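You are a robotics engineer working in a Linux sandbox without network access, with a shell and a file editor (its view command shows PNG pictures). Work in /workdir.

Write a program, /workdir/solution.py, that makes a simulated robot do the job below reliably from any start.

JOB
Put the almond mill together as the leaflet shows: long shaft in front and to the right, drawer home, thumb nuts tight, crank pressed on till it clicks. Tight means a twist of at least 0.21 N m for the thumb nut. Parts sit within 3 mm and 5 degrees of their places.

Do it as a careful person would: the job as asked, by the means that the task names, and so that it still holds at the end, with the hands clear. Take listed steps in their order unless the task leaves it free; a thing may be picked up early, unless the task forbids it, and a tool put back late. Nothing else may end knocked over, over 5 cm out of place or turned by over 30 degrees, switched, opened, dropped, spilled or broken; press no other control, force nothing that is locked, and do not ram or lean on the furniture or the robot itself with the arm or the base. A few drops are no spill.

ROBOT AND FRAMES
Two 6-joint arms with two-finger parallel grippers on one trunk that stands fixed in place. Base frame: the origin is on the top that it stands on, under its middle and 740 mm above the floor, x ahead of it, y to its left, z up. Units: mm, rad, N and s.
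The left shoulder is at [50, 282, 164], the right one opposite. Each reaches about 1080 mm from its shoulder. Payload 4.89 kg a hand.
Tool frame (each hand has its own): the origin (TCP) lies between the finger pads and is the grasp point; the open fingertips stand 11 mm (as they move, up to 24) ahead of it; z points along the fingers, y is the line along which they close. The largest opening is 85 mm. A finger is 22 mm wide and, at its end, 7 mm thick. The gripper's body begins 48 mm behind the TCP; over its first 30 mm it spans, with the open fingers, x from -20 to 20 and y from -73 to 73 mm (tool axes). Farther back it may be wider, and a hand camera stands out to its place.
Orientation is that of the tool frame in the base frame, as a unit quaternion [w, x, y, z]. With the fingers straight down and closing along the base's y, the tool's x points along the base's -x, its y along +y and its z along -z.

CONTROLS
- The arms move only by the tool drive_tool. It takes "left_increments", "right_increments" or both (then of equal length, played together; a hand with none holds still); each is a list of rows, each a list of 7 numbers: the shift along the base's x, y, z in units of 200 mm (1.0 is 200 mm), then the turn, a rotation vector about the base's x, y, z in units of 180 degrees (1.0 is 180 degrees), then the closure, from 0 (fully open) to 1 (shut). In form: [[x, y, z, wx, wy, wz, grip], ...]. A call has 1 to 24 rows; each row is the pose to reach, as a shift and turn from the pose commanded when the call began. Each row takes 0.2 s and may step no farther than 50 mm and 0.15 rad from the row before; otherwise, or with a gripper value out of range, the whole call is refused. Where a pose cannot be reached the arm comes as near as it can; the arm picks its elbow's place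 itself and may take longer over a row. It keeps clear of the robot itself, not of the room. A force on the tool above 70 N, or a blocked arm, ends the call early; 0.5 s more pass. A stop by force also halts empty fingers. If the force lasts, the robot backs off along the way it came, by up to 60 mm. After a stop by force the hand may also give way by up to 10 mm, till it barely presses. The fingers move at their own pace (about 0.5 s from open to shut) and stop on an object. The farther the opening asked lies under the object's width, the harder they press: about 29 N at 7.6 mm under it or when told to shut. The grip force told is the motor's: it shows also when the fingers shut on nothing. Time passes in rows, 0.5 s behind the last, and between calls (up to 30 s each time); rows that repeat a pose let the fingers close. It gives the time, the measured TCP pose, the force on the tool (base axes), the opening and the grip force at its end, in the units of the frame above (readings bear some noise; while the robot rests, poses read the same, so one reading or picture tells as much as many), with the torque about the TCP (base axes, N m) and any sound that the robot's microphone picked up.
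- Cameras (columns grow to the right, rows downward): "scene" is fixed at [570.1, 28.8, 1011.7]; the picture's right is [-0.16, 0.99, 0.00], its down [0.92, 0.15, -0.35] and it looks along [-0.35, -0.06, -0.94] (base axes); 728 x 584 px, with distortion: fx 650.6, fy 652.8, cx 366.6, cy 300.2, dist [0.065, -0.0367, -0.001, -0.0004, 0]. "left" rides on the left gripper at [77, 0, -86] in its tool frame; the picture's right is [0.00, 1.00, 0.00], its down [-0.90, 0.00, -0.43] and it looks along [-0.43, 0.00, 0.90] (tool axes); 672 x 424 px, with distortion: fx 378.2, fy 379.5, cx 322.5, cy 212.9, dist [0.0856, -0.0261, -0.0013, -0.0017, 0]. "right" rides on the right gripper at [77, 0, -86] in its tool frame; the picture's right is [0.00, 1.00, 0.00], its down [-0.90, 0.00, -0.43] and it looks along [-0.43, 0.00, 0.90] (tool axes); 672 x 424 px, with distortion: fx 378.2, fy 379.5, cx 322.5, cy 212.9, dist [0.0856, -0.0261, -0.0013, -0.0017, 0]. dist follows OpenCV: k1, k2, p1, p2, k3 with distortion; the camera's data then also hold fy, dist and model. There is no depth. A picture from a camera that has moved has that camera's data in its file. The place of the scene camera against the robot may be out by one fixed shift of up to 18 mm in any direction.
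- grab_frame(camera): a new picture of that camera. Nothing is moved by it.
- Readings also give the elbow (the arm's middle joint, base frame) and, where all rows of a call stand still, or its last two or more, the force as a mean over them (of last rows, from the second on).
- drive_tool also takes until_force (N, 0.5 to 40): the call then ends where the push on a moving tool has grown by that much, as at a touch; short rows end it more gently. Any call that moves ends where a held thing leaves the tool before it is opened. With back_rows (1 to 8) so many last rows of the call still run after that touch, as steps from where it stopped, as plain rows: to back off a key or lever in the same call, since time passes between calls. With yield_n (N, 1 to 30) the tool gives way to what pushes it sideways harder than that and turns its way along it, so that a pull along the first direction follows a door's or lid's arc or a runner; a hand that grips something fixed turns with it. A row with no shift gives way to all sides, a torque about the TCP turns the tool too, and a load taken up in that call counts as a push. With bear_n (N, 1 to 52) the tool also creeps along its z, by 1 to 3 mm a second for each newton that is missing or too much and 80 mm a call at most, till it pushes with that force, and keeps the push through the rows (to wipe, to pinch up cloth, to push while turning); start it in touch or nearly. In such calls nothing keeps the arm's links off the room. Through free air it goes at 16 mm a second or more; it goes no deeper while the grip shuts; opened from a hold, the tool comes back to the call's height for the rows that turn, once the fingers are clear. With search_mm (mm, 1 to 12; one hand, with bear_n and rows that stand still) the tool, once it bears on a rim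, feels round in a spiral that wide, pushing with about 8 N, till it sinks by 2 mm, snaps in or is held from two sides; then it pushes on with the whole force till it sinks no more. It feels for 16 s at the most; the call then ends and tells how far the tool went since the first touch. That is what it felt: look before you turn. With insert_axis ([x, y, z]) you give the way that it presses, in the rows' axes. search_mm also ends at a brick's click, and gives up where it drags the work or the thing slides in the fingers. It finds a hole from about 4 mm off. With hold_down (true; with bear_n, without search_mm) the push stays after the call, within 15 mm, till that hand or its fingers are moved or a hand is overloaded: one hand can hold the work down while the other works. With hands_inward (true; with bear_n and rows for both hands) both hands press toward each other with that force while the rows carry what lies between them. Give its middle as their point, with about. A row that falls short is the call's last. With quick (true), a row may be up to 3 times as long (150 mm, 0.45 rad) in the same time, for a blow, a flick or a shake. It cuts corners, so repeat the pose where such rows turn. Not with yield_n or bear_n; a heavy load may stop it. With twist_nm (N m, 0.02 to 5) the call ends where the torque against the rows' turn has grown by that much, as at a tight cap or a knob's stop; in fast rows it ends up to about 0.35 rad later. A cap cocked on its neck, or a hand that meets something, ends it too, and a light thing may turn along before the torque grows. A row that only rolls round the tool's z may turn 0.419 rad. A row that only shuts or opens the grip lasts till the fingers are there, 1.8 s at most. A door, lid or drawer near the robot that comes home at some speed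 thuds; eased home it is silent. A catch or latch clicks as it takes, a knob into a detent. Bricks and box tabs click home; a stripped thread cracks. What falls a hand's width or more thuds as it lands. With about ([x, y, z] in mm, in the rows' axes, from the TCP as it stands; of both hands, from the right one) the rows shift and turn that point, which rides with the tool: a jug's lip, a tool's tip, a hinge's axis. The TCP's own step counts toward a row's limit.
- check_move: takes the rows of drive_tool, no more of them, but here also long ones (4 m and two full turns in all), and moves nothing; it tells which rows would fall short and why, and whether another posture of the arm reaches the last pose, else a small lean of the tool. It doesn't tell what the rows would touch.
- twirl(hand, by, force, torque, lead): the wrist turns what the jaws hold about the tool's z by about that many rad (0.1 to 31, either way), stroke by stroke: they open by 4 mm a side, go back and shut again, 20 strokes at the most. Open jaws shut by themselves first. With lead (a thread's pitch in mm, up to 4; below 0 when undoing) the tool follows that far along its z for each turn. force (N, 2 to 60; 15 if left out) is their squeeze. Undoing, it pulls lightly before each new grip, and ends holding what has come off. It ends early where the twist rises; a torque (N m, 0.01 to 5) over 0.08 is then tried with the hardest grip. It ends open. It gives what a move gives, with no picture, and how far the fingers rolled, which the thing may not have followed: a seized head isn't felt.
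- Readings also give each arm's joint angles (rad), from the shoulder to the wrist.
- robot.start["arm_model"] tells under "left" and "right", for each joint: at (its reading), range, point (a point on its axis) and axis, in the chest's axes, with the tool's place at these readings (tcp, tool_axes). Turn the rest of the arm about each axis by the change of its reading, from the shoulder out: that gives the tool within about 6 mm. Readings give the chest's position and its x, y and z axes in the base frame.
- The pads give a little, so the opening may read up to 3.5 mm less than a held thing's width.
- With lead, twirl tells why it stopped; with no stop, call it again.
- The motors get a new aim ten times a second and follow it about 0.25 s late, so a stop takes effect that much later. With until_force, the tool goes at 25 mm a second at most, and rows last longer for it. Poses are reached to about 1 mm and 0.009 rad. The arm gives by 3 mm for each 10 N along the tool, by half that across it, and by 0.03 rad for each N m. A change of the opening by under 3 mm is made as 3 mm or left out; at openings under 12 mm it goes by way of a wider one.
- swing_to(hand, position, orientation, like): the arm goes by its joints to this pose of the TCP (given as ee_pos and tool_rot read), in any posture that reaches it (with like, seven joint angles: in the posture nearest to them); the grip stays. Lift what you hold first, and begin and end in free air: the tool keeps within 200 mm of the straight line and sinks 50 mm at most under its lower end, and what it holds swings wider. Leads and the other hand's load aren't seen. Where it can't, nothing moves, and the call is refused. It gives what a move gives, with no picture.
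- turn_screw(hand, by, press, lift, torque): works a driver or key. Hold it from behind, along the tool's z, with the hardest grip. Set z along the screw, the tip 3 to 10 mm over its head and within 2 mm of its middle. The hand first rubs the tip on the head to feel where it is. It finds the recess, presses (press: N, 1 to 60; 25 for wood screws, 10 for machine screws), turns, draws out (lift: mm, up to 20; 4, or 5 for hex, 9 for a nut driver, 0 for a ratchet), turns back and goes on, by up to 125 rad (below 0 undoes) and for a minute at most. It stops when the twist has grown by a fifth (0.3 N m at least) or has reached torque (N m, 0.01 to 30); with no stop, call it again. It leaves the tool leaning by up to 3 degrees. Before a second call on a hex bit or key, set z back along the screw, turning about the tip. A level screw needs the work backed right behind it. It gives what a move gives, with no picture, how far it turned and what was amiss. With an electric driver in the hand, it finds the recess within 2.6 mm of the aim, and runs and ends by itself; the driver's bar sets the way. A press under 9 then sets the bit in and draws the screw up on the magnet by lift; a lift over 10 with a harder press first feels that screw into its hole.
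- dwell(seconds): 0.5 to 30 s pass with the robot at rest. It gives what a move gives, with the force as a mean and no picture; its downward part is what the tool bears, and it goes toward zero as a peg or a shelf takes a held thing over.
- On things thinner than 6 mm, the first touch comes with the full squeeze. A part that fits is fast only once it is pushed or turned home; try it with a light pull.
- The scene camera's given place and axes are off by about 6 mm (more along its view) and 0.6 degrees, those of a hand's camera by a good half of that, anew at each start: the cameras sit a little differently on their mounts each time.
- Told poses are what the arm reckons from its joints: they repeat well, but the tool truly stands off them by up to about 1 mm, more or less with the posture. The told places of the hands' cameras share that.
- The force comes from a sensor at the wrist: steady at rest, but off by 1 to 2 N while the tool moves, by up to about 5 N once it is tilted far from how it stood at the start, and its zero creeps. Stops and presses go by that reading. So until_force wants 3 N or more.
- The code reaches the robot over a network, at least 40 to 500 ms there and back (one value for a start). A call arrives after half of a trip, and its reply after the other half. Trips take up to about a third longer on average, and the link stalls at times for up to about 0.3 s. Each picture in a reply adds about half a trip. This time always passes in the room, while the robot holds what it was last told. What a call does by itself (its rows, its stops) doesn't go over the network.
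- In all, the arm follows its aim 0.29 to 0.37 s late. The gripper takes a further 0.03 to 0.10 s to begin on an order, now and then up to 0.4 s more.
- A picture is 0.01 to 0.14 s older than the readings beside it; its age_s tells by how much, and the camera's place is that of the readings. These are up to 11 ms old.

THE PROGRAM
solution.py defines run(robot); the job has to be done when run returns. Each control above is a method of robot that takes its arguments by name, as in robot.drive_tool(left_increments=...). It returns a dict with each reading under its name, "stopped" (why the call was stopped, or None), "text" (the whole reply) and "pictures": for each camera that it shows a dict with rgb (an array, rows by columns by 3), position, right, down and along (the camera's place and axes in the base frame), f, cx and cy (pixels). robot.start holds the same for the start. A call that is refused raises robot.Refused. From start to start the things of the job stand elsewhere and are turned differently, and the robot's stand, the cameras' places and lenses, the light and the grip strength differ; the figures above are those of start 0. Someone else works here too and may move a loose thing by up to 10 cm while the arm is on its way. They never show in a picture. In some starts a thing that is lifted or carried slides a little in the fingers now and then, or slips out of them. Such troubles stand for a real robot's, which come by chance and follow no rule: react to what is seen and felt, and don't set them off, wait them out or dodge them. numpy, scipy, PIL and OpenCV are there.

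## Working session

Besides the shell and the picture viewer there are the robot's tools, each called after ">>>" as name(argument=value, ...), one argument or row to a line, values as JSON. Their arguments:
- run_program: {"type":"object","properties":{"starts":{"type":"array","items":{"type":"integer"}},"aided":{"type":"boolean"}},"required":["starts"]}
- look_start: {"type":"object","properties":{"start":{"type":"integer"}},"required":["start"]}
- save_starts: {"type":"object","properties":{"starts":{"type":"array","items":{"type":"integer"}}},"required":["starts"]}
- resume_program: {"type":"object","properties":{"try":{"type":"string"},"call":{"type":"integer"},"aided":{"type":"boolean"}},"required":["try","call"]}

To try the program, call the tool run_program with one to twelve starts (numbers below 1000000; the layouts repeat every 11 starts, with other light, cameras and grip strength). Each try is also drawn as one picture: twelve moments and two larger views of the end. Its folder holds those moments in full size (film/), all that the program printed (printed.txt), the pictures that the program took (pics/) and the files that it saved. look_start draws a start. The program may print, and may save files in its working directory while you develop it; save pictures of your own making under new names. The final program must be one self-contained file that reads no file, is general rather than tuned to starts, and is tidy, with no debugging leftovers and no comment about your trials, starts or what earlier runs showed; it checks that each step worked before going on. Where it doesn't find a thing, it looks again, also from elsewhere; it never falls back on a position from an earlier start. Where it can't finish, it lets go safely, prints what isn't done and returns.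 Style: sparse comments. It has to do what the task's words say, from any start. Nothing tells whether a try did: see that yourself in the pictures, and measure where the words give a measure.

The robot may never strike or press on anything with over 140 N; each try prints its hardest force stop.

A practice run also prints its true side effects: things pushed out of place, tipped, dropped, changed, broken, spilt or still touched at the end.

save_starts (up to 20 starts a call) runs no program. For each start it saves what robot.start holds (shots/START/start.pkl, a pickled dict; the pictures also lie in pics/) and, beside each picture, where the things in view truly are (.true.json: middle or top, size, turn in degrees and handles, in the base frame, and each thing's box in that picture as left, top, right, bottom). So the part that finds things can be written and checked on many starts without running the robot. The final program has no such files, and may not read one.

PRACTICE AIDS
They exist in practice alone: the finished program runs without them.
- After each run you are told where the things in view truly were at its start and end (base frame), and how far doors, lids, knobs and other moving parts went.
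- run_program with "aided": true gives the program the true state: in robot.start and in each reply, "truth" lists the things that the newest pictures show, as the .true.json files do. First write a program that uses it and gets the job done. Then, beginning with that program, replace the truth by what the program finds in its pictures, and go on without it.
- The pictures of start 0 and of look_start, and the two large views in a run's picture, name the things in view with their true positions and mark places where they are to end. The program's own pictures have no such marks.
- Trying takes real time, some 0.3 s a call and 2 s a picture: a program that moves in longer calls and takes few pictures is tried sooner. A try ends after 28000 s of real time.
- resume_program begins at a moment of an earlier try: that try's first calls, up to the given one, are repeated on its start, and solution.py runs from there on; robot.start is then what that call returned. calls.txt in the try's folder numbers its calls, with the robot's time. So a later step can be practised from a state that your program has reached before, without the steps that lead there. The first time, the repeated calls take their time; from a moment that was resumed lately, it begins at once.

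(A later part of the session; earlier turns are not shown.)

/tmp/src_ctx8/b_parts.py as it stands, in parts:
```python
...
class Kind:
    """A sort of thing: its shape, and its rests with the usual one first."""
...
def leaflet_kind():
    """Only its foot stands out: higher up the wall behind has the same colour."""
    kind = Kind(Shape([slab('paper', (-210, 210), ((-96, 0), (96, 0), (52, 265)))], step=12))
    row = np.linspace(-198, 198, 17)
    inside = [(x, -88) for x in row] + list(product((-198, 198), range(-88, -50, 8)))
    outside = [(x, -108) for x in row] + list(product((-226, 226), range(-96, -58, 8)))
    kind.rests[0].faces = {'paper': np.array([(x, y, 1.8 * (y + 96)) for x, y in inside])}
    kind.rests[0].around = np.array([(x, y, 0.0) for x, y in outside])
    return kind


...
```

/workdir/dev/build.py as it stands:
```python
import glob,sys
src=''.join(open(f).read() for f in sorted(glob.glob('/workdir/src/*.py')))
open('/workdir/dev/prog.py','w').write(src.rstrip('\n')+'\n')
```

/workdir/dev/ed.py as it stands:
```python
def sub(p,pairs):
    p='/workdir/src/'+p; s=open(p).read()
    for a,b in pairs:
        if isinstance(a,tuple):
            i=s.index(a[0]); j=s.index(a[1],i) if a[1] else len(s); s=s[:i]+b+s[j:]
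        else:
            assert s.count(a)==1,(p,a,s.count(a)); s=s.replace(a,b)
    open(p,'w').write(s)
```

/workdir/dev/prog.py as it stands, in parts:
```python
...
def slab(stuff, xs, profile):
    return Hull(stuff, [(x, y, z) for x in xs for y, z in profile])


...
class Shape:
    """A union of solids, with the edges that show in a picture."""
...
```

```bash
cd /workdir && cat src/h_job.py
```

```text
# ---------------------------------------------------------------- the job

TRIES, TIGHT, SWING, STROKES, NUT_OPENING = 12, 0.25, 0.95, 50, 35.0


class Job(Scout):

    def open_at(self, hand, tool, width):
        """Goes to a pose with the narrower of the two openings, and then sets the new one."""
        if width < hand.width - 3:
            self.grip(hand, width)
        self.travel(hand, tool)
        if width > hand.width + 2:
            self.grip(hand, width)

    def release(self, hand, play):
        hand.part = None
        self.grip(hand, min(hand.width + 2 * play, OPEN))
        self.line(hand, hand.tool @ shift(-BACK_OFF * Z), 10)

    def touch(self, hand, tool, step, force):
        """Goes to a pose unless something is felt first; returns how far short the tool stopped."""
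        way = unit(tool[:3, 3] - hand.tool[:3, 3])
        self.line(hand, tool, step, until_force=force)
        return (tool - hand.tool)[:3, 3] @ way

    def glance(self, hand, name, spread, spans):
        """A loose part's pose in a new picture, and its support; None if it is gone, unchanged if it is hidden."""
        shape, view, things = KINDS[name].shape, self.view(hand), self.things(name)
        pose, support = fit(shape, self.poses[name], [view], things, spread, spans)
        log('glance', name, round(hand.width, 1), (pose - self.poses[name])[:3, 3], round(np.degrees(gap(pose, self.poses[name])[1]), 1), round(support, 2))
        if not view.shows(shape, self.poses[name], things):
            return self.poses[name], SURE
        return pose if support > SURE else None, support

    def pick(self, name, move):
        """Takes hold of a part; gives False if it does not lie quite where the move was planned for."""
        hand, grasp, planned = move.crew.hand, move.grasp, self.poses[name]
        self.tried.append((hand, planned, planned @ grasp.tool))
        self.park(move.crew.idle, move.crew.park)
        self.open_at(hand, backed(planned @ grasp.tool)[-1], grasp.width + SPREAD)
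        pose, _ = self.glance(hand, name, (10, 10, 1, 1e-4, 1e-4, 0.2), (9, 5, 3, 2))
        if pose is None:
            raise Failed(f'the {name} is not where it was')
        self.poses[name], tool = pose, pose @ grasp.tool
        if gap(tool, planned @ grasp.tool)[0] > 6 or gap(pose, planned)[1] > 0.1:
            self.tried.pop()
            return False
        self.line(hand, backed(tool)[-1])
        self.retreat = hand, hand.tool
        if self.touch(hand, tool, 4, 8) > 2 or gap(hand.tool, tool)[0] > 3:
            raise Failed(f'the hand did not get round the {name}')
        self.grip(hand, 0)
        held, hand.support = self.glance(hand, name, (4, 4, 0.4, 1e-4, 1e-4, 0.1), (14, 9, 5, 3, 2, 2))
        if abs(hand.width - grasp.width) > min(4, grasp.width / 2) or held is None or gap(held, pose)[0] > 5:
            if hand.width > 1:
                self.grip(hand, hand.width + SPREAD)
            raise Failed(f'the fingers missed the {name}')
        hand.part, hand.hold, hand.span = name, inv(hand.tool) @ held, hand.width
        self.origin, self.retreat = held, None
        self.lift(hand)
        return True

    def lift(self, hand):
        """Raises the held part off the table; if it has no room above, it is drawn aside at half the height."""
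        space, points = self.space(hand), carried(hand.width, hand.part, hand.hold)
        low, offsets = shift(LIFT / 2 * Z) @ hand.tool, [LIFT / 2 * Z] + [1.5 * LIFT * yaw[:3, 0] for yaw in yaws(12)]
        ways = [[shift(offset / 2) @ low, shift(offset) @ low] for offset in offsets]
        way = ways[0] if space.room(ways[0], points) > 0 else max(ways, key=lambda way: space.room(way, points))
        log(*(('lift aside', (way[-1] - low)[:3, 3]) if way is not ways[0] else ()))
        self.drive(hand, [blend(hand.tool, low, 0.5), low] + way)

    def check_hold(self, hand, view):
        """Follows the held part if it has slid or swung in the fingers."""
        name, pinch = hand.part, hand.tool @ shift((fingertip(hand.width) - 6) * Z)
        pose, support = follow(KINDS[name].shape, self.poses[name], pinch, view, self.things(name), hand.support)
        log('  held', (inv(pinch) @ pose @ inv(self.poses[name]) @ pinch)[:3, 3], np.degrees(rotvec(inv(pinch) @ pose @ inv(self.poses[name]) @ pinch)), round(hand.support, 2), round(support, 2))
        moved = gap(pose, self.poses[name])
        if support > 0.3 and np.any(np.greater(moved, (0.5, 0.008))):
            self.poses[name], hand.hold = pose, inv(hand.tool) @ pose
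        if support < max(0.3, 0.68 * hand.support) or moved[1] > 0.4:
            raise Failed(f'the {name} does not sit right in the fingers')
        hand.support = support

    def set_down(self, hand, spot):
        name, tool = hand.part, spot @ inv(hand.hold)
        self.travel(hand, shift(2 * LIFT * Z) @ tool)
        self.touch(hand, shift(-4 * Z) @ tool, 2, 5)
        self.release(hand, SPREAD / 2)
        self.poses[name] = spot

    def put_back(self, hand):
        """Sets the held part down where it came from, or else on any free spot."""
        planner, tool = Planner(hand.part, self.poses, self.hands, []), inv(hand.hold)
        places, space = planner.places(self.origin, hand), self.space(hand)
        empty, loaded = carried(hand.width + SPREAD), carried(hand.width, hand.part, hand.hold)
        was = [self.origin] if self.origin[2, 3] < 35 else []
        for spot in chain(was, *(planner.spots(rest, tool, places) for rest in was + [np.eye(4)])):
            over = [shift(height * Z) @ spot @ tool for height in (LIFT, 2 * LIFT)]
            if lean(spot @ tool) < PICK_LEAN and space.room(backed(spot @ tool), empty) > 0 and space.room(over, loaded) > 0:
                try:
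                    return self.set_down(hand, spot)
                except NoWay:
                    continue
        raise NoWay(f'there is no place for the {hand.part}')

    def frame_of(self, name, views):
        """The mill's frame as it follows from the thing that a part sits on, seen in these pictures."""
        base, mill = STEPS[name].base, self.poses['mill']
        seen, support = fit(KINDS['mill'].shape, mill, views, self.things('mill'), (2, 2, 1, 0.003, 0.003, 0.006), (6, 3, 2, 2))
        log('  mill', (seen - mill)[:3, 3], round(support, 2))
        seen = seen if support > 0.3 else mill
        if base != 'mill':
            home = seen @ STEPS[base].home
            pose, support = fit(KINDS[base].shape, home, views, self.things(base), (1, 1, 0.5, 1e-4, 0.003, 0.008), (4, 3, 2, 2), seen)
            log('  base', (inv(home) @ pose)[:3, 3], np.degrees(rotvec(inv(home) @ pose)), round(support, 2))
            seen = pose @ inv(STEPS[base].home) if support > 0.3 else seen
        return seen

    def line_up(self, hand, seat):
        """Hovers the held part over its seat, judged with both in one picture; returns the mill's frame."""
        for _ in range(4):
            view = self.view(hand)
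            self.check_hold(hand, view)
            mill = self.frame_of(hand.part, [view])
            tool = mill @ shift(STEPS[hand.part].hover) @ seat @ inv(hand.hold)
            settled = gap(hand.tool @ hand.hold, tool @ hand.hold)[0] < 0.8
            if self.space(hand).room([tool, mill @ seat @ inv(hand.hold)], carried(hand.width)) < -1.5:
                raise Failed(f'the {hand.part} has slid too far in the fingers')
            self.line(hand, tool, 10)
            if settled:
                break
        return mill

    def feed(self, hand, goal, way):
        """Brings the held part to its goal by touch; returns how far short it stays."""
        tool = goal @ inv(hand.hold)
        far = gap(hand.tool, tool)[0]
        if self.touch(hand, shift(-4 * way) @ tool, max(2, far / 35), 6) < 1.5:
            self.touch(hand, shift(3 * way) @ tool, 1, 5)
        return (tool - hand.tool)[:3, 3] @ way

    def feel_round(self, hand, goal, way, force):
        """Lets a part that is caught on a rim find its way in; returns how far short it stays."""
        self.drive(hand, [hand.tool] * 2, bear_n=force, search_mm=3, insert_axis=way.tolist())
        return (goal - hand.tool @ hand.hold)[:3, 3] @ way

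    def press(self, hand, way):
        """Pushes in small steps, then eases off; tells whether the part clicked home."""
        start, slack = hand.tool, hand.force
        for pushed in np.arange(1.5, 18, 1.5):
            self.drive(hand, [shift(1.5 * way) @ hand.tool])
            push, gone = (slack - hand.force) @ way, (hand.tool - start)[:3, 3] @ way
            log('  press', pushed, round(push, 1), round(gone, 1), hand.force, hand.torque, hand.width, self.reply.get('heard'))
            clicked = any(word in str(self.reply.get('heard')) for word in ('snap', 'click'))
            if clicked or push > 35 or gone > 7:
                break
        self.drive(hand, [shift((gone - pushed) * way) @ hand.tool])
        return clicked

    def seat(self, hand, seat):
        name, step = hand.part, STEPS[hand.part]
        self.travel(hand, self.poses['mill'] @ shift(step.hover) @ seat @ inv(hand.hold))
        for _ in range(3):
            mill = self.line_up(hand, seat)
            goal, way = mill @ seat, -mill[:3, :3] @ unit(step.hover)
            self.retreat = hand, hand.tool
            short = self.feed(hand, goal, way)
            if short > 3:
                short = self.feel_round(hand, goal, way, 10)
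            log('seat', name, 'short', round(short, 1), (inv(goal) @ hand.tool @ hand.hold)[:3, 3], hand.force)
            if -5 < short < step.near and (name != 'crank' or self.press(hand, way)):
                self.retreat = None
                self.release(hand, step.play)
                self.poses[name] = self.poses['mill'] @ seat
                return
            self.back_out()
        raise Failed(f'the {name} does not go in')

    def back_out(self):
        if self.retreat:
            (hand, tool), self.retreat = self.retreat, None
            self.line(hand, tool, 5)

    def choose(self, runs, width, *but):
        """Of several runs of tool poses, the one that leaves a hand the most room."""
        crews = all_crews(self.hands, self.things(*but))
        rated = [(2 * min(crew.space.room(backed(run[0]) + run, carried(width)), AMPLE), crew, run) for crew in crews for run in runs]
        room, crew, run = max(rated, key=lambda r: r[0] - r[1].strain(r[2][0]) - np.dot(gap(r[1].hand.tool, r[2][0]), (0.005, 0.33)),
                              default=(-1, None, None))
        log('choose', crew and crew.hand.side, room / 2)
        if room < 0:
            raise NoWay('no hand has room')
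        self.park(crew.idle, crew.park)
        self.open_at(crew.hand, backed(run[0])[-1], width)
        self.retreat = crew.hand, crew.hand.tool
        return crew.hand, run

    def push_drawer(self):
        """Pushes the drawer home with shut fingers, by its back wall or by its knob."""
        drawer, home = self.poses['drawer'], self.poses['mill'] @ STEPS['drawer'].home
        runs = [[at @ Grasp(np.array([0, y, z]), c, 0, 0, 12).tool for at, y in ((drawer, touch - 9), (home, touch))]
                for touch, z in ((35.6, 41.4), (-84.8, 28)) for c in both(Y)]
        hand, (start, end) = self.choose(runs, 0, 'drawer')
        if self.touch(hand, start, 4, 6) > 2:
            raise Failed('the fingers did not get to the drawer')
        self.touch(hand, shift(6 * home[:3, 1]) @ end, 1.5, 5)
        log('drawer pushed', (hand.tool - end)[:3, 3], hand.force)
        self.line(hand, shift(-5 * home[:3, 1]) @ hand.tool)
        self.line(hand, shift(BACK_OFF * Z) @ hand.tool, 10)
        self.retreat, self.poses['drawer'] = None, home
        return hand

    def drag(self, name, runs):
        """Slides a part that no hand can take into the open, under the shut fingertips."""
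        hand, (start, end) = self.choose(runs, 0, name)
        offset = (end - start)[:3, 3]
        log('drag', name, offset, round(np.degrees(lean(start))))
        if self.touch(hand, start, 4, 6) > 2:
            raise Failed(f'the fingers did not get to the {name}')
        self.touch(hand, shift(-10 * Z) @ start, 1, 4)
        self.drive(hand, [shift(share * offset - 1.2 * Z) @ hand.tool for share in np.linspace(0, 1, 14)])
        log('dragged', hand.force, (hand.tool - end)[:3, 3])
        self.poses[name], self.retreat = shift(offset) @ self.poses[name], None
        self.line(hand, shift(5 * Z) @ hand.tool)
        self.line(hand, backed(hand.tool)[-1], 10)
        self.find_again(name)
        return hand

    def rolls(self, hand, angle):
        return [hand.tool @ turn(a * Z) for a in np.linspace(0, angle, int(abs(angle) / 0.4) + 2)[1:]]

    def regrip(self, hand, start):
        """Rolls back and takes a new grip on the nut, giving way to the side force of the last one."""
        pushed = hand.force
        self.grip(hand, NUT_OPENING)
        back = self.rolls(hand, rotvec(inv(hand.tool) @ start)[2])
        self.drive(hand, back + [shift(np.clip(0.1 * (pushed - hand.force), -1, 1) * (1, 1, 0)) @ back[-1]])
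        self.grip(hand, 0)
        if abs(hand.width - NUT_WIDTH) > 4:
            self.grip(hand, NUT_OPENING)
            raise Failed('the fingers missed the nut')

    def pull_tight(self, hand):
        """Turns on in small steps, each read at rest; tells whether the twist got high enough."""
        slack, most = hand.torque, 0
        for _ in range(12):
            self.drive(hand, self.rolls(hand, 0.05))
            most = max(most, (slack - hand.torque) @ hand.tool[:3, 2])
            log('  pull', round((slack - hand.torque) @ hand.tool[:3, 2], 2), hand.force)
            if most > 1.25 * TIGHT:
                break
        return most > TIGHT

    def tighten(self, name):
        """Runs a nut down in strokes that keep the fingers clear of the hopper, then pulls it tight."""
        home = self.poses['mill'] @ STEPS[name].home
        sweeps = [[home @ nut_grasp(c).tool @ turn(a * Z) for a in (0, -SWING, SWING)] for c in both(Y)]
        hand, (tool, *_) = self.choose(sweeps, NUT_OPENING, name)
        tool = self.frame_of(name, [self.view(hand)]) @ inv(self.poses['mill']) @ tool
        self.line(hand, backed(tool)[-1])
        if self.touch(hand, tool, 4, 8) > 2:
            raise Failed(f'the hand did not get round the {name}')
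        stiff = False
        for _ in range(STROKES):
            self.regrip(hand, tool @ turn(-SWING * Z))
            if stiff and self.pull_tight(hand):
                self.grip(hand, NUT_OPENING)
                self.back_out()
                self.poses[name] = home
                return hand
            slack = hand.torque
            stiff = not stiff and (self.drive(hand, self.rolls(hand, 2 * SWING), twist_nm=TIGHT / 2) is not None
                                   or (slack - hand.torque) @ tool[:3, 2] > TIGHT / 2)
            log('  stroke', stiff, round(hand.width, 1), round((slack - hand.torque) @ tool[:3, 2], 2), hand.force, (inv(tool) @ hand.tool)[:3, 3])
        self.grip(hand, NUT_OPENING)
        raise Failed(f'the {name} does not get tight')

    def fasten(self, name):
        """What a part needs after it is let go; returns the hand that did it, if any."""
        if name == 'drawer':
            return self.push_drawer()
        return self.tighten(name) if 'nut' in name else None

    def measure(self, name, views):
        """Where a part that has been put in sits in the mill's frame, and the support for that."""
        mill, axis = self.poses['mill'], STEPS[name].axis
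        swings = np.arange(0, 2 * PI, PI / 12) if name == 'crank' else [0]
        spread = np.r_[3, 3, 3, 0.08 - 0.0799 * (axis if axis is not None and name != 'crank' else np.zeros(3))]
        fits = [fit(KINDS[name].shape, self.poses[name] @ turn(a * X), views, self.things(name), spread, (12, 9, 5, 3, 2, 2), mill)
                for a in swings]
        pose, support = max(fits, key=lambda f: f[1])
        return inv(mill) @ pose, support

    def sits_right(self, name, hand):
        """Checks a part from three sides or more, each camera placed by what the part sits on."""
        views = []
        for view in chain([self.view(hand)], self.sights(apply(self.poses[name], KINDS[name].shape.middle), 2)):
            view.camera = self.poses['mill'] @ inv(self.frame_of(name, [view])) @ view.camera
            views.append(view)
            if len(views) > 2:
                pose, support = self.measure(name, views)
                log('check', name, (pose - STEPS[name].home)[:3, 3], np.degrees(rotvec(inv(self.poses[name]) @ self.poses['mill'] @ pose)), round(support, 2))
                if support > SURE and STEPS[name].takes(pose):
                    return True
                if support > SURE and len(views) > 3:
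                    self.poses[name] = self.poses['mill'] @ pose
                    return False
        raise Failed(f'the {name} is not in its place')

    def is_in(self, name):
        step = STEPS[name]
        return step.takes(inv(self.poses['mill']) @ self.poses[name], gap(step.seats[0], step.home)[0])

    def bring(self, name):
        """One move of a part toward its seat; returns the hand that made it."""
        planner = Planner(name, self.poses, self.hands, self.tried)
        move = planner.plan(self.poses[name])
        if not move.crew:
            self.tried.clear()
            return self.drag(name, list(planner.drags(self.poses[name])))
        hand = move.crew.hand
        log('plan', name, hand.side, move.crew.park[:3, 3], 'room', round(move.room, 1), 'lean', round(np.degrees(lean(self.poses[name] @ move.grasp.tool))),
            ('spot', move.spot[:2, 3], round(np.degrees(tipping(move.spot)))) if move.seat is None else round(np.degrees(lean(move.seat @ move.grasp.tool))))
        if self.pick(name, move):
            if move.seat is None:
                self.set_down(hand, move.spot)
                self.find_again(name)
            else:
                self.seat(hand, move.seat)
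        return hand

    def let_go(self):
        """Draws back from whatever was begun, and sets a held part down."""
        self.back_out()
        for hand in self.hands:
            if hand.part:
                self.put_back(hand)

    def install(self, name):
        hand, unsure = self.hands[0], False
        for _ in range(TRIES):
            try:
                if unsure:
                    self.let_go()
                    self.find_again(name)
                    unsure = False
                if not self.is_in(name):
                    hand = self.bring(name)
                if self.is_in(name):
                    hand = self.fasten(name) or hand
                    if self.sits_right(name, hand):
                        self.done.append(name)
                        return
            except Lost:
                raise
            except Failed as trouble:
                print(f'Trying again: {trouble}.')
                unsure = True
        raise Failed(f'the {name} could not be put in')

    def leave(self):
        """Lets go of whatever is held and takes both hands clear."""
        for act, *details in [(self.let_go,)] + [(self.park, hand) for hand in self.hands]:
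            try:
                act(*details)
            except Exception as trouble:
                print(f'While leaving: {trouble}.')


def run(robot):
    job = Job(robot)
    try:
        job.survey()
        for name in STEPS:
            job.install(name)
    except Exception as trouble:
        log(__import__('traceback').format_exc())
        print(f'Stopped: {trouble}.')
    job.leave()
    missing = [name for name in STEPS if name not in job.done]
    print(f'Not done: {", ".join(missing)}.' if missing else 'The almond mill is together.')
```

```bash
cd /workdir && cat src/d_vision.py
```

```text
# ---------------------------------------------------------------- vision

CELL = 3.0
AREA = ((-60, 420), (-400, 400))
ALIKE = {stuff: group for group in (('red',), ('wood', 'brass'), ('steel', 'stone', 'black', 'paper')) for stuff in group}


def ramp(value, low, high):
    return np.clip((value - low) / (high - low), 0, 1)


def lookup(image, pixels, how=cv2.INTER_LINEAR, border=cv2.BORDER_CONSTANT):
    pixels = pixels.astype(np.float32)
    return cv2.remap(image, pixels[..., 0], pixels[..., 1], how, borderMode=border)


class View:
    """One picture, its camera, and the parts of the robot that may block it."""

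    def __init__(self, picture, blockers, mount=np.eye(4)):
        self.rgb = np.asarray(picture['rgb'])
        self.focal = np.array([picture['f'], picture.get('fy', picture['f'])])
        self.centre = np.array([picture['cx'], picture['cy']])
        self.lens = np.array(picture.get('dist', np.zeros(5)), float)
        self.told = frame(picture['position'], picture['right'], picture['down'], picture['along'])
        self.camera = self.told @ mount
        self.blockers = [(s, pose) for s, pose in blockers if s.distance(apply(inv(pose), self.told[None, :3, 3]))[0] > 10]
        self.smooth = cv2.GaussianBlur(self.rgb.astype(np.float32), (0, 0), 0.7)
        g = np.log(self.smooth + 20)
        self.tones = np.dstack([g.mean(2), 2 * (g[..., 0] - g[..., 2]), 2 * (g[..., 0] - g[..., 1])])
        self.stuff = None

    def pixel(self, points):
        """Pixels of points given in the camera's frame."""
        xy = np.clip(points[..., :2] / np.maximum(points[..., 2:], 1), -2, 2)
        x, y = xy[..., 0], xy[..., 1]
        r = np.minimum(x * x + y * y, 2)
        k1, k2, p1, p2, k3 = self.lens
        d = 1 + r * (k1 + r * (k2 + r * k3))
        bent = [x * d + 2 * p1 * x * y + p2 * (r + 2 * x * x), y * d + p1 * (r + 2 * y * y) + 2 * p2 * x * y]
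        return np.stack(bent, -1) * self.focal + self.centre

    def project(self, points):
        return self.pixel(apply(inv(self.camera), points))

    def inside(self, pixels):
        return np.all((pixels > 3) & (pixels < np.array(self.rgb.shape[1::-1]) - 4), axis=-1)

    def cover(self, things, stuffs=None):
        """A mask of the pixels that these things cover, or their solids of some stuffs."""
        mask = np.zeros(self.rgb.shape[:2], np.uint8)
        for shape, pose in things:
            corners = apply(inv(self.camera) @ pose, shape.corners)
            pixels, first = self.pixel(corners).round().astype(np.int32), 0
            for solid in shape.solids:
                own = slice(first, first + len(solid.corners))
                ahead, first = pixels[own][corners[own, 2] > 15], own.stop
                if len(ahead) > 2 and (stuffs is None or solid.stuff in stuffs):
                    cv2.fillConvexPoly(mask, cv2.convexHull(ahead), 1)
        return mask

    def unblocked(self, things):
        return 1 - cv2.dilate(self.cover(self.blockers + things), np.ones((3, 3), np.uint8)).astype(np.float32)

    def stuffs(self):
        """How much each pixel looks like each material, judged against the colour of the table."""
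        if self.stuff is None:
            g = np.log(self.smooth + 6)
            spots = self.project(np.array(list(product(range(-20, 360, 8), range(-400, 400, 8), [0])), float))
            u, v = spots[self.inside(spots)].astype(int).T
            table = g[v, u][self.unblocked([])[v, u] > 0]
            table = table if len(table) > 20 else g.reshape(-1, 3)
            blue = table[:, 2] - table[:, 0]
            g = g - np.median(table[blue >= np.percentile(blue, 65)], axis=0)
            light, warm, yellow = g.mean(2), g[..., 0] - g[..., 2], g[..., 1] - g[..., 2]
            grain = np.sqrt(cv2.GaussianBlur((light - cv2.GaussianBlur(light, (0, 0), 2)) ** 2, (0, 0), 2.5))
            red = ramp(warm - 2 * np.maximum(yellow, 0.12), 0.05, 0.25)
            grey = ramp(warm, 0.04, 0.12) * ramp(warm, 0.5, 0.35)
            self.stuff = {'red': red,
                          'wood': ramp(yellow, 0.24, 0.36) * ramp(yellow, 0.95, 0.7) * (1 - red),
                          'brass': ramp(yellow, 0.55, 0.8),
                          'steel': grey * ramp(light, -1.3, -0.8),
                          'stone': grey * ramp(grain, 0.03, 0.055),
                          'black': ramp(warm, 0.5, 0.35) * ramp(light, -0.45, -0.8),
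                          'paper': ramp(warm, 0.1, 0.2) * ramp(yellow, 0.35, 0.25) * ramp(light, -0.7, -0.3)}
        return self.stuff

    def edges_near(self, pixels, normals, span):
        """Offset along each normal, and strength, of the likeliest edge within span pixels."""
        steps = np.arange(-span - 1, span + 1.01, 0.5)
        line = pixels[:, None] + steps[:, None] * normals[:, None]
        along = normals[:, None, ::-1] * (1, -1)
        profile = np.mean([lookup(self.tones, line + k * along, cv2.INTER_CUBIC, cv2.BORDER_REPLICATE)
                           for k in (-1.5, 0, 1.5)], axis=0)
        slope = norm(profile[:, 2:] - profile[:, :-2], axis=2)
        before, here, after, steps = slope[:, :-2], slope[:, 1:-1], slope[:, 2:], steps[2:-2]
        peak = (here >= before) & (here > after)
        best = np.arange(len(pixels)), np.argmax(peak * np.sqrt(here) * np.exp(-(steps / span) ** 2), axis=1)
        fine = 0.25 * (before - after)[best] / np.minimum((before - 2 * here + after)[best], -1e-6)
        return (steps[best[1]] + fine) * peak[best], (here * peak)[best]

    def snap(self, pixels, normals, weight, span):
        """The shift of up to span pixels that lays an outline best on the picture's edges."""
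        shifts = np.array(list(product(np.arange(-span, span + 1), repeat=2)))
        some = slice(None, None, len(pixels) // 150 + 1)
        spots, normals = pixels[some, None] + shifts, normals[some, None]
        slope = norm(lookup(self.tones, spots + normals) - lookup(self.tones, spots - normals), axis=2)
        score = weight[some] @ (slope / (slope + 0.15))
        return shifts[np.argmax(score * np.exp(-0.1 * (shifts ** 2).sum(1) / span ** 2))]

    def shows(self, shape, pose, things):
        match = self.match(shape, self.camera, pose, self.blockers + things, 2)
        return match is not None and len(match[0]) > 24

    def match(self, shape, camera, pose, others, span):
        """Pairs the visible outline of a shape with edges: points, normals, pixels found, weights."""
        eye = apply(inv(pose), camera[:3, 3])
        points, along = shape.outline(eye)
        seen = inv(camera) @ pose
        keep = self.inside(self.pixel(apply(seen, points))) & (apply(seen, points)[:, 2] > 20)
        points, along = points[keep], along[keep]
        keep = ~shape.hides(eye, points)
        for other, where in others:
            T = inv(where) @ pose
            keep[keep] = ~other.hides(apply(T, eye), apply(T, points[keep]), slack=-1.0)
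        points, along = points[keep], along[keep]
        if len(points) < 8:
            return None
        pixels = self.pixel(apply(seen, points))
        tangents = self.pixel(apply(seen, points + 0.1 * along)) - pixels
        normals = unit(tangents)[:, ::-1] * (-1, 1)
        length = norm(tangents, axis=1)
        weight = ramp(length, 0, 0.5 * length.max())
        if span > 4:
            pixels = pixels + self.snap(pixels, normals, weight, span)
        offset, strength = self.edges_near(pixels, normals, min(span, 4))
        return points, normals, pixels + offset[:, None] * normals, weight * ramp(strength, 0.015, 0.1)


def align(sights, spread, spans=(9, 5, 3, 2), start=None):
    """Fits parameters x, each within about its spread of 0, so that shapes lie on the pictures' edges.

    A sight is (view, shape, poses, others), where poses(x) gives the poses of camera and shape.
    Returns x and, for each sight, how many outline points are in view and how many lie on an edge.
    """
    spread = np.array(spread, float)
    x = np.zeros(len(spread)) if start is None else np.array(start, float)
    for span in spans:
        found = [view.match(shape, *poses(x), others, span) for view, shape, poses, others in sights]
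        if not any(found):
            return x, np.zeros((len(sights), 2))

        def misses(x):
            out = []
            for (view, _, poses, _), m in zip(sights, found):
                if m:
                    camera, pose = poses(x)
                    out.append(((view.pixel(apply(inv(camera) @ pose, m[0])) - m[2]) * m[1]).sum(1))
            return np.concatenate(out)

        weight = np.concatenate([m[3] * min(1, 80 / len(m[3])) for m in found if m])
        miss = misses(x)
        slope = np.array([(misses(x + 1e-3 * step) - miss) * 1e3 for step in np.diag(spread)]).T
        change = np.zeros(len(x))
        for _ in range(10):
            w = weight / (1 + ((miss + slope @ change) / (0.25 * span)) ** 2)
            change = -np.linalg.solve(slope.T @ (slope * w[:, None]) + np.eye(len(x)), slope.T @ (w * miss) + x / spread)
        x = x + change * spread
    close = np.abs(miss + slope @ change) < 1.0
    counts, at = [], 0
    for m in found:
        n = len(m[3]) if m else 0
        counts.append((n, (close[at:at + n] * ramp(m[3], 0, 0.4)).sum() if m else 0))
        at += n
    return x, np.array(counts, float)


SLACK = 0.6
RESTING, TUMBLED = (15, 15, 0.01, 1e-4, 1e-4, 0.3), (6, 6, 6, 0.3, 0.3, 0.3)


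def fit(shape, guess, views, things, spread=RESTING, spans=(9, 5, 3, 2), axes=np.eye(4), slack=0.0, pivot=None):
    """Refines a pose, with its spread given along the axes of some frame; each camera may be off by some slack.

    Returns the pose and the share of its visible outline that lies on edges.
    """
    about = axes.copy()
    about[:3, 3] = apply(guess, shape.middle) if pivot is None else pivot
    rest = inv(about) @ guess

    def poses(k):
        return lambda x: (views[k].camera @ shift((*x[6 + 2 * k:8 + 2 * k], 0) if slack else 0), about @ nudge(x) @ rest)

    sights = [(view, shape, poses(k), view.blockers + things) for k, view in enumerate(views)]
    x, counts = align(sights, np.r_[spread, [slack] * (2 * len(views) if slack else 0)], spans)
    return about @ nudge(x) @ rest, counts[:, 1].sum() / (counts[:, 0].sum() + 8)


def follow(shape, pose, pinch, view, things, before):
    """A held part's pose and its support, which was higher before if the part has slid or swung about the pinch."""
    def moved(move, spread=(3, 0.4, 3, 0.02, 0.08, 0.02), spans=(18, 9, 5, 3, 2, 2)):
        new, support = fit(shape, pinch @ move @ inv(pinch) @ pose, [view], things, spread, spans, pinch, pivot=pinch[:3, 3])
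        return support - np.dot(gap(pinch, new @ inv(pose) @ pinch), (0.015, 0.2)), new, support

    best = moved(np.eye(4), (0.5, 0.5, 0.5, 0.01, 0.02, 0.01), (5, 3, 2, 2))
    slides = [shift(far * pinch[2, :3] * (-1, 0, -1)) for far in range(0, 12, 3)]
    swings = [turn(angle * Y) for angle in np.radians(range(-70, 71, 10))]
    for share, moves in ((0.9, slides), (0.8, swings)):
        if best[2] < share * before:
            best = max([best, *map(moved, moves)], key=lambda f: f[0])
    return best[1:]


def colour_search(rest, views, things, area, count):
    """The likeliest poses of a thing in one of its rests by its colours alone, with their scores."""
    extent = norm(rest.around, axis=1).max()
    cell = CELL * (3 if extent > 200 else 1)
    pad = int(extent / cell) + 3
    xs, ys = (np.arange(low - pad * cell, high + pad * cell, cell) for low, high in area)
    grid = np.stack(np.meshgrid(xs, ys, [0], indexing='ij'), -1)[:, :, 0]
    masks = [v.unblocked(things) for v in views]
    stacks = [np.dstack([m * v.stuffs()[s] for s in rest.faces] + [m]) for v, m in zip(views, masks)]
    planes = {}

    def plane(height):
        level = round(height / (2 * cell))
        if level not in planes:
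            total = sum(lookup(s, v.project(grid + level * 2 * cell * Z)) for v, s in zip(views, stacks))
            planes[level] = np.moveaxis(total[..., :-1] / (total[..., -1:] + 0.3), -1, 0).copy()
        return planes[level]

    def mean(points, channel, yaw):
        total = 0
        for x, y, z in apply(turn(yaw * Z), points):
            i, j = pad + round(x / cell), pad + round(y / cell)
            total = total + plane(z)[channel, i:i + len(xs) - 2 * pad, j:j + len(ys) - 2 * pad]
        return total / len(points)

    def rate(yaw):
        main, *others = (mean(points, channel, yaw) for channel, points in enumerate(rest.faces.values()))
        return (main - 0.6 * mean(rest.around, 0, yaw)) * (0.4 + 0.6 * others[0] if others else 1)

    angles = np.arange(0, max(rest.period - 0.01, 0.01), PI / 24)
    score = np.array([rate(yaw) for yaw in angles])
    peaks = np.argwhere((score == maximum_filter(score, 5, mode=('wrap', 'nearest', 'nearest'))) & (score > 0.1))
    peaks = sorted(map(tuple, peaks), key=lambda p: -score[p])[:count]
    return [(shift((xs[pad + i], ys[pad + j], 0)) @ turn(angles[k] * Z) @ rest.pose, score[k, i, j]) for k, i, j in peaks]


def search(shape, rest, views, things, area):
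    """The best pose of a thing in one of its rests, and its edge support."""
    best, support, score = None, 0, 0
    for guess, colour in colour_search(rest, views, things, area, 5):
        if colour > max(0.7 * score, 0.2):
            pose, share = fit(shape, guess, views, things, slack=SLACK)
            if colour * share > score * support:
                best, support, score = pose, share, colour
    return best, support


class Silhouettes:
    """Lays a thing's silhouette on the pixels that have its colours and belong to no known thing."""

    def __init__(self, kind, views, things):
        self.shape, self.views, self.things, self.gains = kind.shape, views, things, []
        for view in views:
            like = [view.stuffs()[stuff] * (1 - view.cover(things, ALIKE[stuff])) for stuff in kind.rests[0].faces]
            gain = 2 * np.max(like, axis=0) - 1
            self.gains.append(view.unblocked([]) * np.where(gain < 0, 0.3 + 0.7 * view.unblocked(things), 1) * gain)

    def gain(self, pose):
        return sum(gain[view.cover([(self.shape, pose)]) > 0].sum() for view, gain in zip(self.views, self.gains))

    def centred(self, middle, rotation):
        return shift(middle) @ rotation @ shift(-self.shape.middle)

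    def climb(self, pose, sizes, freedoms=range(6)):
        best = self.gain(pose)
        for size, k, sign in product(sizes, freedoms, (1, -1)):
            step = sign * size * np.eye(6)[k] * np.repeat((self.shape.radius / 2, 1), 3)
            while True:
                trial = self.centred(apply(pose, self.shape.middle) + step[:3], turn(step[3:]) @ turn(rotvec(pose)))
                if (score := self.gain(trial)) <= best:
                    break
                pose, best = trial, score
        return pose

    def best(self, poses, count):
        return sorted(poses, key=lambda pose: -self.gain(pose))[:count]

    def middles(self, area, count):
        """The places, on the table or on other things, where the colours stand out most."""
        cell = self.shape.radius / 5
        grid = np.stack(np.meshgrid(*(np.arange(low, high, cell) for low, high in (*area, (cell, 230))), indexing='ij'), -1)
        total = sum(lookup(gain, view.project(grid.reshape(len(grid), -1, 3))) for view, gain in zip(self.views, self.gains))
        total = np.maximum(total.reshape(grid.shape[:3]), 0) ** 2
        total = gaussian_filter(total, 1.3) - gaussian_filter(total, 5)
        peaks = (total == maximum_filter(total, 5)) & (total > 0.05)
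        places = grid[peaks][np.argsort(-total[peaks])]
        return places[np.abs(above(places, self.things)) < self.shape.radius][:count]


def search_mill(views):
    """The mill is too tall and hollow for a view from above, so it is found by its silhouette."""
    kind, level = KINDS['mill'], (0, 1, 5)
    shades = Silhouettes(kind, views, [])
    rough = [shades.climb(shades.centred(apply(pose, kind.shape.middle), yaw), (0.17,), level)
             for pose, _ in colour_search(kind.rests[0], views, [], AREA, 1) for yaw in yaws(12)]
    fits = [fit(kind.shape, shades.climb(pose, (0.1, 0.05, 0.025), level), views, []) for pose in shades.best(rough, 3)]
    return max(fits, key=lambda f: f[1], default=(None, 0))


def search_fallen(kind, views, things, area, guesses):
    """The best pose of a thing that may lie any way up and on other things, and its edge support."""
    found = [search(kind.shape, rest, views, things, area) for rest in kind.rests]
    if max(support for _, support in found) < 0.75:
        shades = Silhouettes(kind, views, things)
        ways = [yaw @ turn(tilt * axis) for yaw in yaws(12) for axis in (X, Y) for tilt in np.arange(-2, 3) * PI / 4]
        poses = [shades.centred(middle, way) for middle in shades.middles(area, 3) for way in ways]
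        for count, sizes in ((30, (0.3,)), (12, (0.2, 0.1))):
            poses = [shades.climb(pose, sizes) for pose in shades.best(poses, count)]

        def settle(guess):
            pose, support = fit(kind.shape, guess, views, things, TUMBLED, (9, 5, 4, 3, 2, 2), slack=SLACK)
            lies = -4 < above(apply(pose, kind.points), things).min() < 8 and shades.gain(pose) > 0
            return (pose, 0.85 * support) if lies else (None, 0)

        found += [settle(guess) for guess in poses + guesses + [pose for pose, _ in found if pose is not None]]
        best = max(found, key=lambda f: f[1])[0]
        found += [] if best is None else [settle(best @ turn(PI * Z))]
    return max(found, key=lambda f: f[1])


def search_leaflet(mill, views):
    """The leaflet stands behind the mill and faces the same way."""
    area = [(c - 200, c + 200) for c in apply(mill, 280 * Y)[:2]]
    found = colour_search(KINDS['leaflet'].rests[0], views, [(KINDS['mill'].shape, mill)], area, 20)
    return next((pose for pose, score in found if score > 0.4 and gap(pose, mill)[1] < 0.5), None)


def long_shaft(roller, views, things):
    """The support for a long shaft at the right end of a roller."""
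    if above(apply(roller, LONG_END.corners), things).min() < -3:
        return 0
    return fit(LONG_END, roller, views, things, (1.5, 1.5, 0.7, 1e-4, 1e-4, 0.03), (4, 3, 2), slack=SLACK)[1]


def brass_knob(drawer, views, _):
    """The support for a knob at the front end of the drawer."""
    masks = [view.cover([(KNOB, drawer)]) * view.unblocked([]) for view in views]
    return 2 * max((view.stuffs()['brass'] * mask).sum() / (mask.sum() + 20) for view, mask in zip(views, masks))


def calibrate(views, tool, mill):
    """A hand camera's true mount and the mill's pose, from pictures of the mill; tool is the pose at the last one."""
    def poses(view):
        return lambda x: (view.told @ nudge(x[:6]), mill @ nudge(x[6:]))

    sights = [(view, KINDS['mill'].shape, poses(view), view.blockers) for view in views]
    spread = (2.5, 2.5, 5, 0.006, 0.006, 0.006, 10, 10, 0.1, 1e-4, 1e-4, 0.1)
    x = align(sights, spread, (20, 12, 8, 6, 4, 3, 2, 2))[0]
    mount, last = nudge(x[:6]), views[-1]
    offset = align([(last, OPEN_PADS, lambda d: (last.told @ shift(d) @ mount, tool), [])], (1, 1, 1), (8, 5, 3, 2))[0]
    return shift(offset) @ mount, mill @ nudge(x[6:])
```

```bash
cd /workdir && cp -r src /tmp/src_ctx9 && python3 - <<'EOF'
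import sys; sys.path.insert(0,'dev')
from ed import sub
sub('b_parts.py',[("""    \"\"\"Only its foot stands out: higher up the wall behind has the same colour.\"\"\"
    kind = Kind(Shape([slab('paper', (-210, 210), ((-96, 0), (96, 0), (52, 265)))], step=12))
""","""    \"\"\"Only its foot stands out, as the wall behind has the same colour; so its shape is taken larger than it is.\"\"\"
    kind = Kind(Shape([slab('paper', (-230, 230), ((-96, 0), (96, 0), (52, 285), (38, 285), (-96, 45)))], step=12))
""")])
EOF
python3 dev/build.py; cat dev/plan_all.py; cat dev/routes.py | head -80
```

```text
import sys; sys.path.insert(0,'/workdir/dev')
from mock import *
import prog,time
hands=[Hand(s) for s in INWARD]
def desc(m):
    return f"{m.crew.hand.side[0]}{m.crew.cost and PARKS.index(tuple(int(abs(v)) for v in m.crew.park[:3,3]))} r{m.room:.1f} t{np.degrees(lean(m.grasp.tool)):.0f}"+(f" s{np.degrees(lean(m.seat@m.grasp.tool)):.0f}" if m.seat is not None else f" ->{m.spot[:2,3].round()}")
for s in eval(sys.argv[1]):
    W=world(s); mill=W['mill']; out=[]
    P=np.array([W[n][:2,3] for n in STEPS]); bench=np.c_[P.min(0)+35,P.max(0)-25]
    for name,step in STEPS.items():
        t=time.time(); o=name[:2]+' '
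        for k in range(3):
            try: m=Planner(name,W,hands,[]).plan(W[name])
            except NoWay: o+='NONE'; break
            o+=desc(m)+' '
            if m.seat is not None: break
            W[name]=m.spot
        out.append(o+'%.0fs'%(time.time()-t))
        W[name]=mill@step.home
        if name=='crank': W[name]=W[name]@turn(-PI/2*X)
    print(s,' | '.join(out),flush=True)
"""offline: whole job's travels on the mock robot, plus getting away after a slip just after the lift"""
import sys; sys.path.insert(0,'/workdir/dev')
from mock import *
import prog,time
from plan_rand import moved,stage
def trial(s,W,names):
    m=Mock(s); m.r['text']=''; job=Job(m); job.poses=W; job.unseen=[]; out=[]; notes=[]
    prog.log=lambda *w: notes.append(w) if w and w[0]=='route' else None
    def note(tag,f,*a):
        notes.clear(); t=time.time()
        try: f(*a); r=''.join(f'{tag}@{w[1][0]} ' for w in notes)
        except Failed as e: r=f'{tag}:FAIL({e}) '
        out.append(r+(f'{tag}={time.time()-t:.0f}s ' if time.time()-t>8 else '')); return 'FAIL' not in r
    def jump(hand,T,w=None):
        q=reach(hand.side,T); h=hand.side; m.r=dict(m.r); m.r[h+'_ee_pos']=T[:3,3]; m.r[h+'_tool_rot']=np.roll(Rotation.from_matrix(T[:3,:3]).as_quat(),1); m.r[h+'_joint angles']=np.insert(q,2,0)
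        if w is not None: m.r[h+'_gripper_width']=w; hand.closure=1-w/85
        job.note(m.r)
    for h in job.hands: jump(h,h.parked(PARKS[0]))
    for name in names:
        step=STEPS[name]; out.append('|'+name[:2]+' ')
        for k in range(5):
            try: mv=Planner(name,W,job.hands,job.tried).plan(W[name])
            except NoWay: out.append('NOPLAN '); continue
            h=mv.crew.hand; P=W[name]; tool=P@mv.grasp.tool; job.tried.append((h,P,tool))
            if not(note('park',job.park,mv.crew.idle,mv.crew.park) and note('go',job.open_at,h,backed(tool)[-1],mv.grasp.width+SPREAD)): continue
            jump(h,tool,mv.grasp.width); h.part,h.hold,h.span=name,inv(mv.grasp.tool),1; job.lift(h); up=h.tool
            h.span=0; jump(h,up,0); job.lose(h); note('slip',job.park,h); h.part=name; jump(h,up,mv.grasp.width)
            end=mv.spot if mv.seat is None else W['mill']@mv.seat
            hover=shift(2*LIFT*Z)@end if mv.seat is None else W['mill']@shift(step.hover)@mv.seat
            if not note('carry',job.travel,h,hover@mv.grasp.tool):
                h.part=None; W[name]=P; jump(h,backed(tool)[-1]); continue
            h.part=None; W[name]=end; jump(h,backed(end@mv.grasp.tool)[-1],min(85,mv.grasp.width+2*step.play))
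            if mv.seat is not None: break
            out.append('detour ')
        else: out.append('GAVE UP ')
        W[name]=W['mill']@step.home@(turn(-PI/2*X) if name=='crank' else np.eye(4))
        note('away',job.park,h)
    return ''.join(out)
if __name__=='__main__':
    if sys.argv[1]=='rand':
        rng=np.random.default_rng(int(sys.argv[2])); T0=time.time(); n=0; names=list(STEPS)
        while time.time()-T0<float(sys.argv[3]):
            s=int(rng.integers(11)); name=names[n%8]; W,_=stage(s,name); pose=moved(W,name,rng,n//8%2); n+=1
            if pose is None: continue
            W[name]=pose; r=trial(s,W,[name])
            if 'FAIL' in r or 'GAVE' in r or '=' in r: print(s,name,pose[:2,3].round(),round(np.degrees(np.arctan2(pose[1,0],pose[0,0]))),round(np.degrees(tipping(pose))),r,flush=True)
        print('cases',n)
    else:
        for s in eval(sys.argv[1]): print(s,trial(s,world(s),list(STEPS)),flush=True)
```

```bash
cd /workdir && (OMP_NUM_THREADS=1 timeout 560 python3 dev/routes.py "range(0,6)" > /tmp/r1.txt 2>&1 &) ; OMP_NUM_THREADS=1 timeout 560 python3 dev/routes.py "range(6,11)" > /tmp/r2.txt 2>&1; sleep 10; cat /tmp/r1.txt /tmp/r2.txt
```

```text
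0 |dr carry@5.5 carry=24s away@5.5 away=20s |lo |sh |ho go@5.5 go=26s slip@5.5 slip=27s carry@10 carry=24s away@5.5 away=20s |fi |se |cr |li 
1 |dr |lo |sh |ho |fi carry=9s |se |cr away@10 away=33s |li 
2 |dr |lo |sh |ho |fi carry=22s |se |cr away@10 away=32s |li carry=8s 
3 |dr |lo |sh |ho |fi |se |cr |li 
6 |dr |lo |sh |ho |fi carry=14s |se |cr go:FAIL(the left arm has no free way) go=68s go:FAIL(the left arm has no free way) go=67s detour |li 
7 |dr |lo |sh |ho |fi |se |cr |li carry=8s 
8 |dr |lo |sh |ho |fi |se |cr detour |li 
9 |dr |lo |sh |ho |fi |se |cr detour |li 
10 |dr |lo |sh |ho |fi |se |cr away@10 away=21s |li 
```

```bash
cd /workdir && cat /tmp/r1.txt; cp /tmp/src_ctx9/b_parts.py /tmp/b_old.py; cp src/b_parts.py /tmp/b_new.py; cp /tmp/b_old.py src/b_parts.py; python3 dev/build.py; OMP_NUM_THREADS=1 timeout 400 python3 dev/routes.py "[0]"; cp /tmp/b_new.py src/b_parts.py; python3 dev/build.py; cat /tmp/r1.txt
```

```text
0 |dr carry@5.5 carry=24s away@5.5 away=20s |lo |sh |ho go@5.5 go=26s slip@5.5 slip=27s carry@10 carry=24s away@5.5 away=20s |fi |se |cr |li 
1 |dr |lo |sh |ho |fi carry=9s |se |cr away@10 away=33s |li 
2 |dr |lo |sh |ho |fi carry=22s |se |cr away@10 away=32s |li carry=8s 
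3 |dr |lo |sh |ho |fi |se |cr |li 
0 |dr |lo |sh |ho |fi |se |cr |li 
0 |dr carry@5.5 carry=24s away@5.5 away=20s |lo |sh |ho go@5.5 go=26s slip@5.5 slip=27s carry@10 carry=24s away@5.5 away=20s |fi |se |cr |li 
1 |dr |lo |sh |ho |fi carry=9s |se |cr away@10 away=33s |li 
2 |dr |lo |sh |ho |fi carry=22s |se |cr away@10 away=32s |li carry=8s 
3 |dr |lo |sh |ho |fi |se |cr |li 
4 |dr carry=8s |lo |sh |ho |fi |se |cr |li 
```

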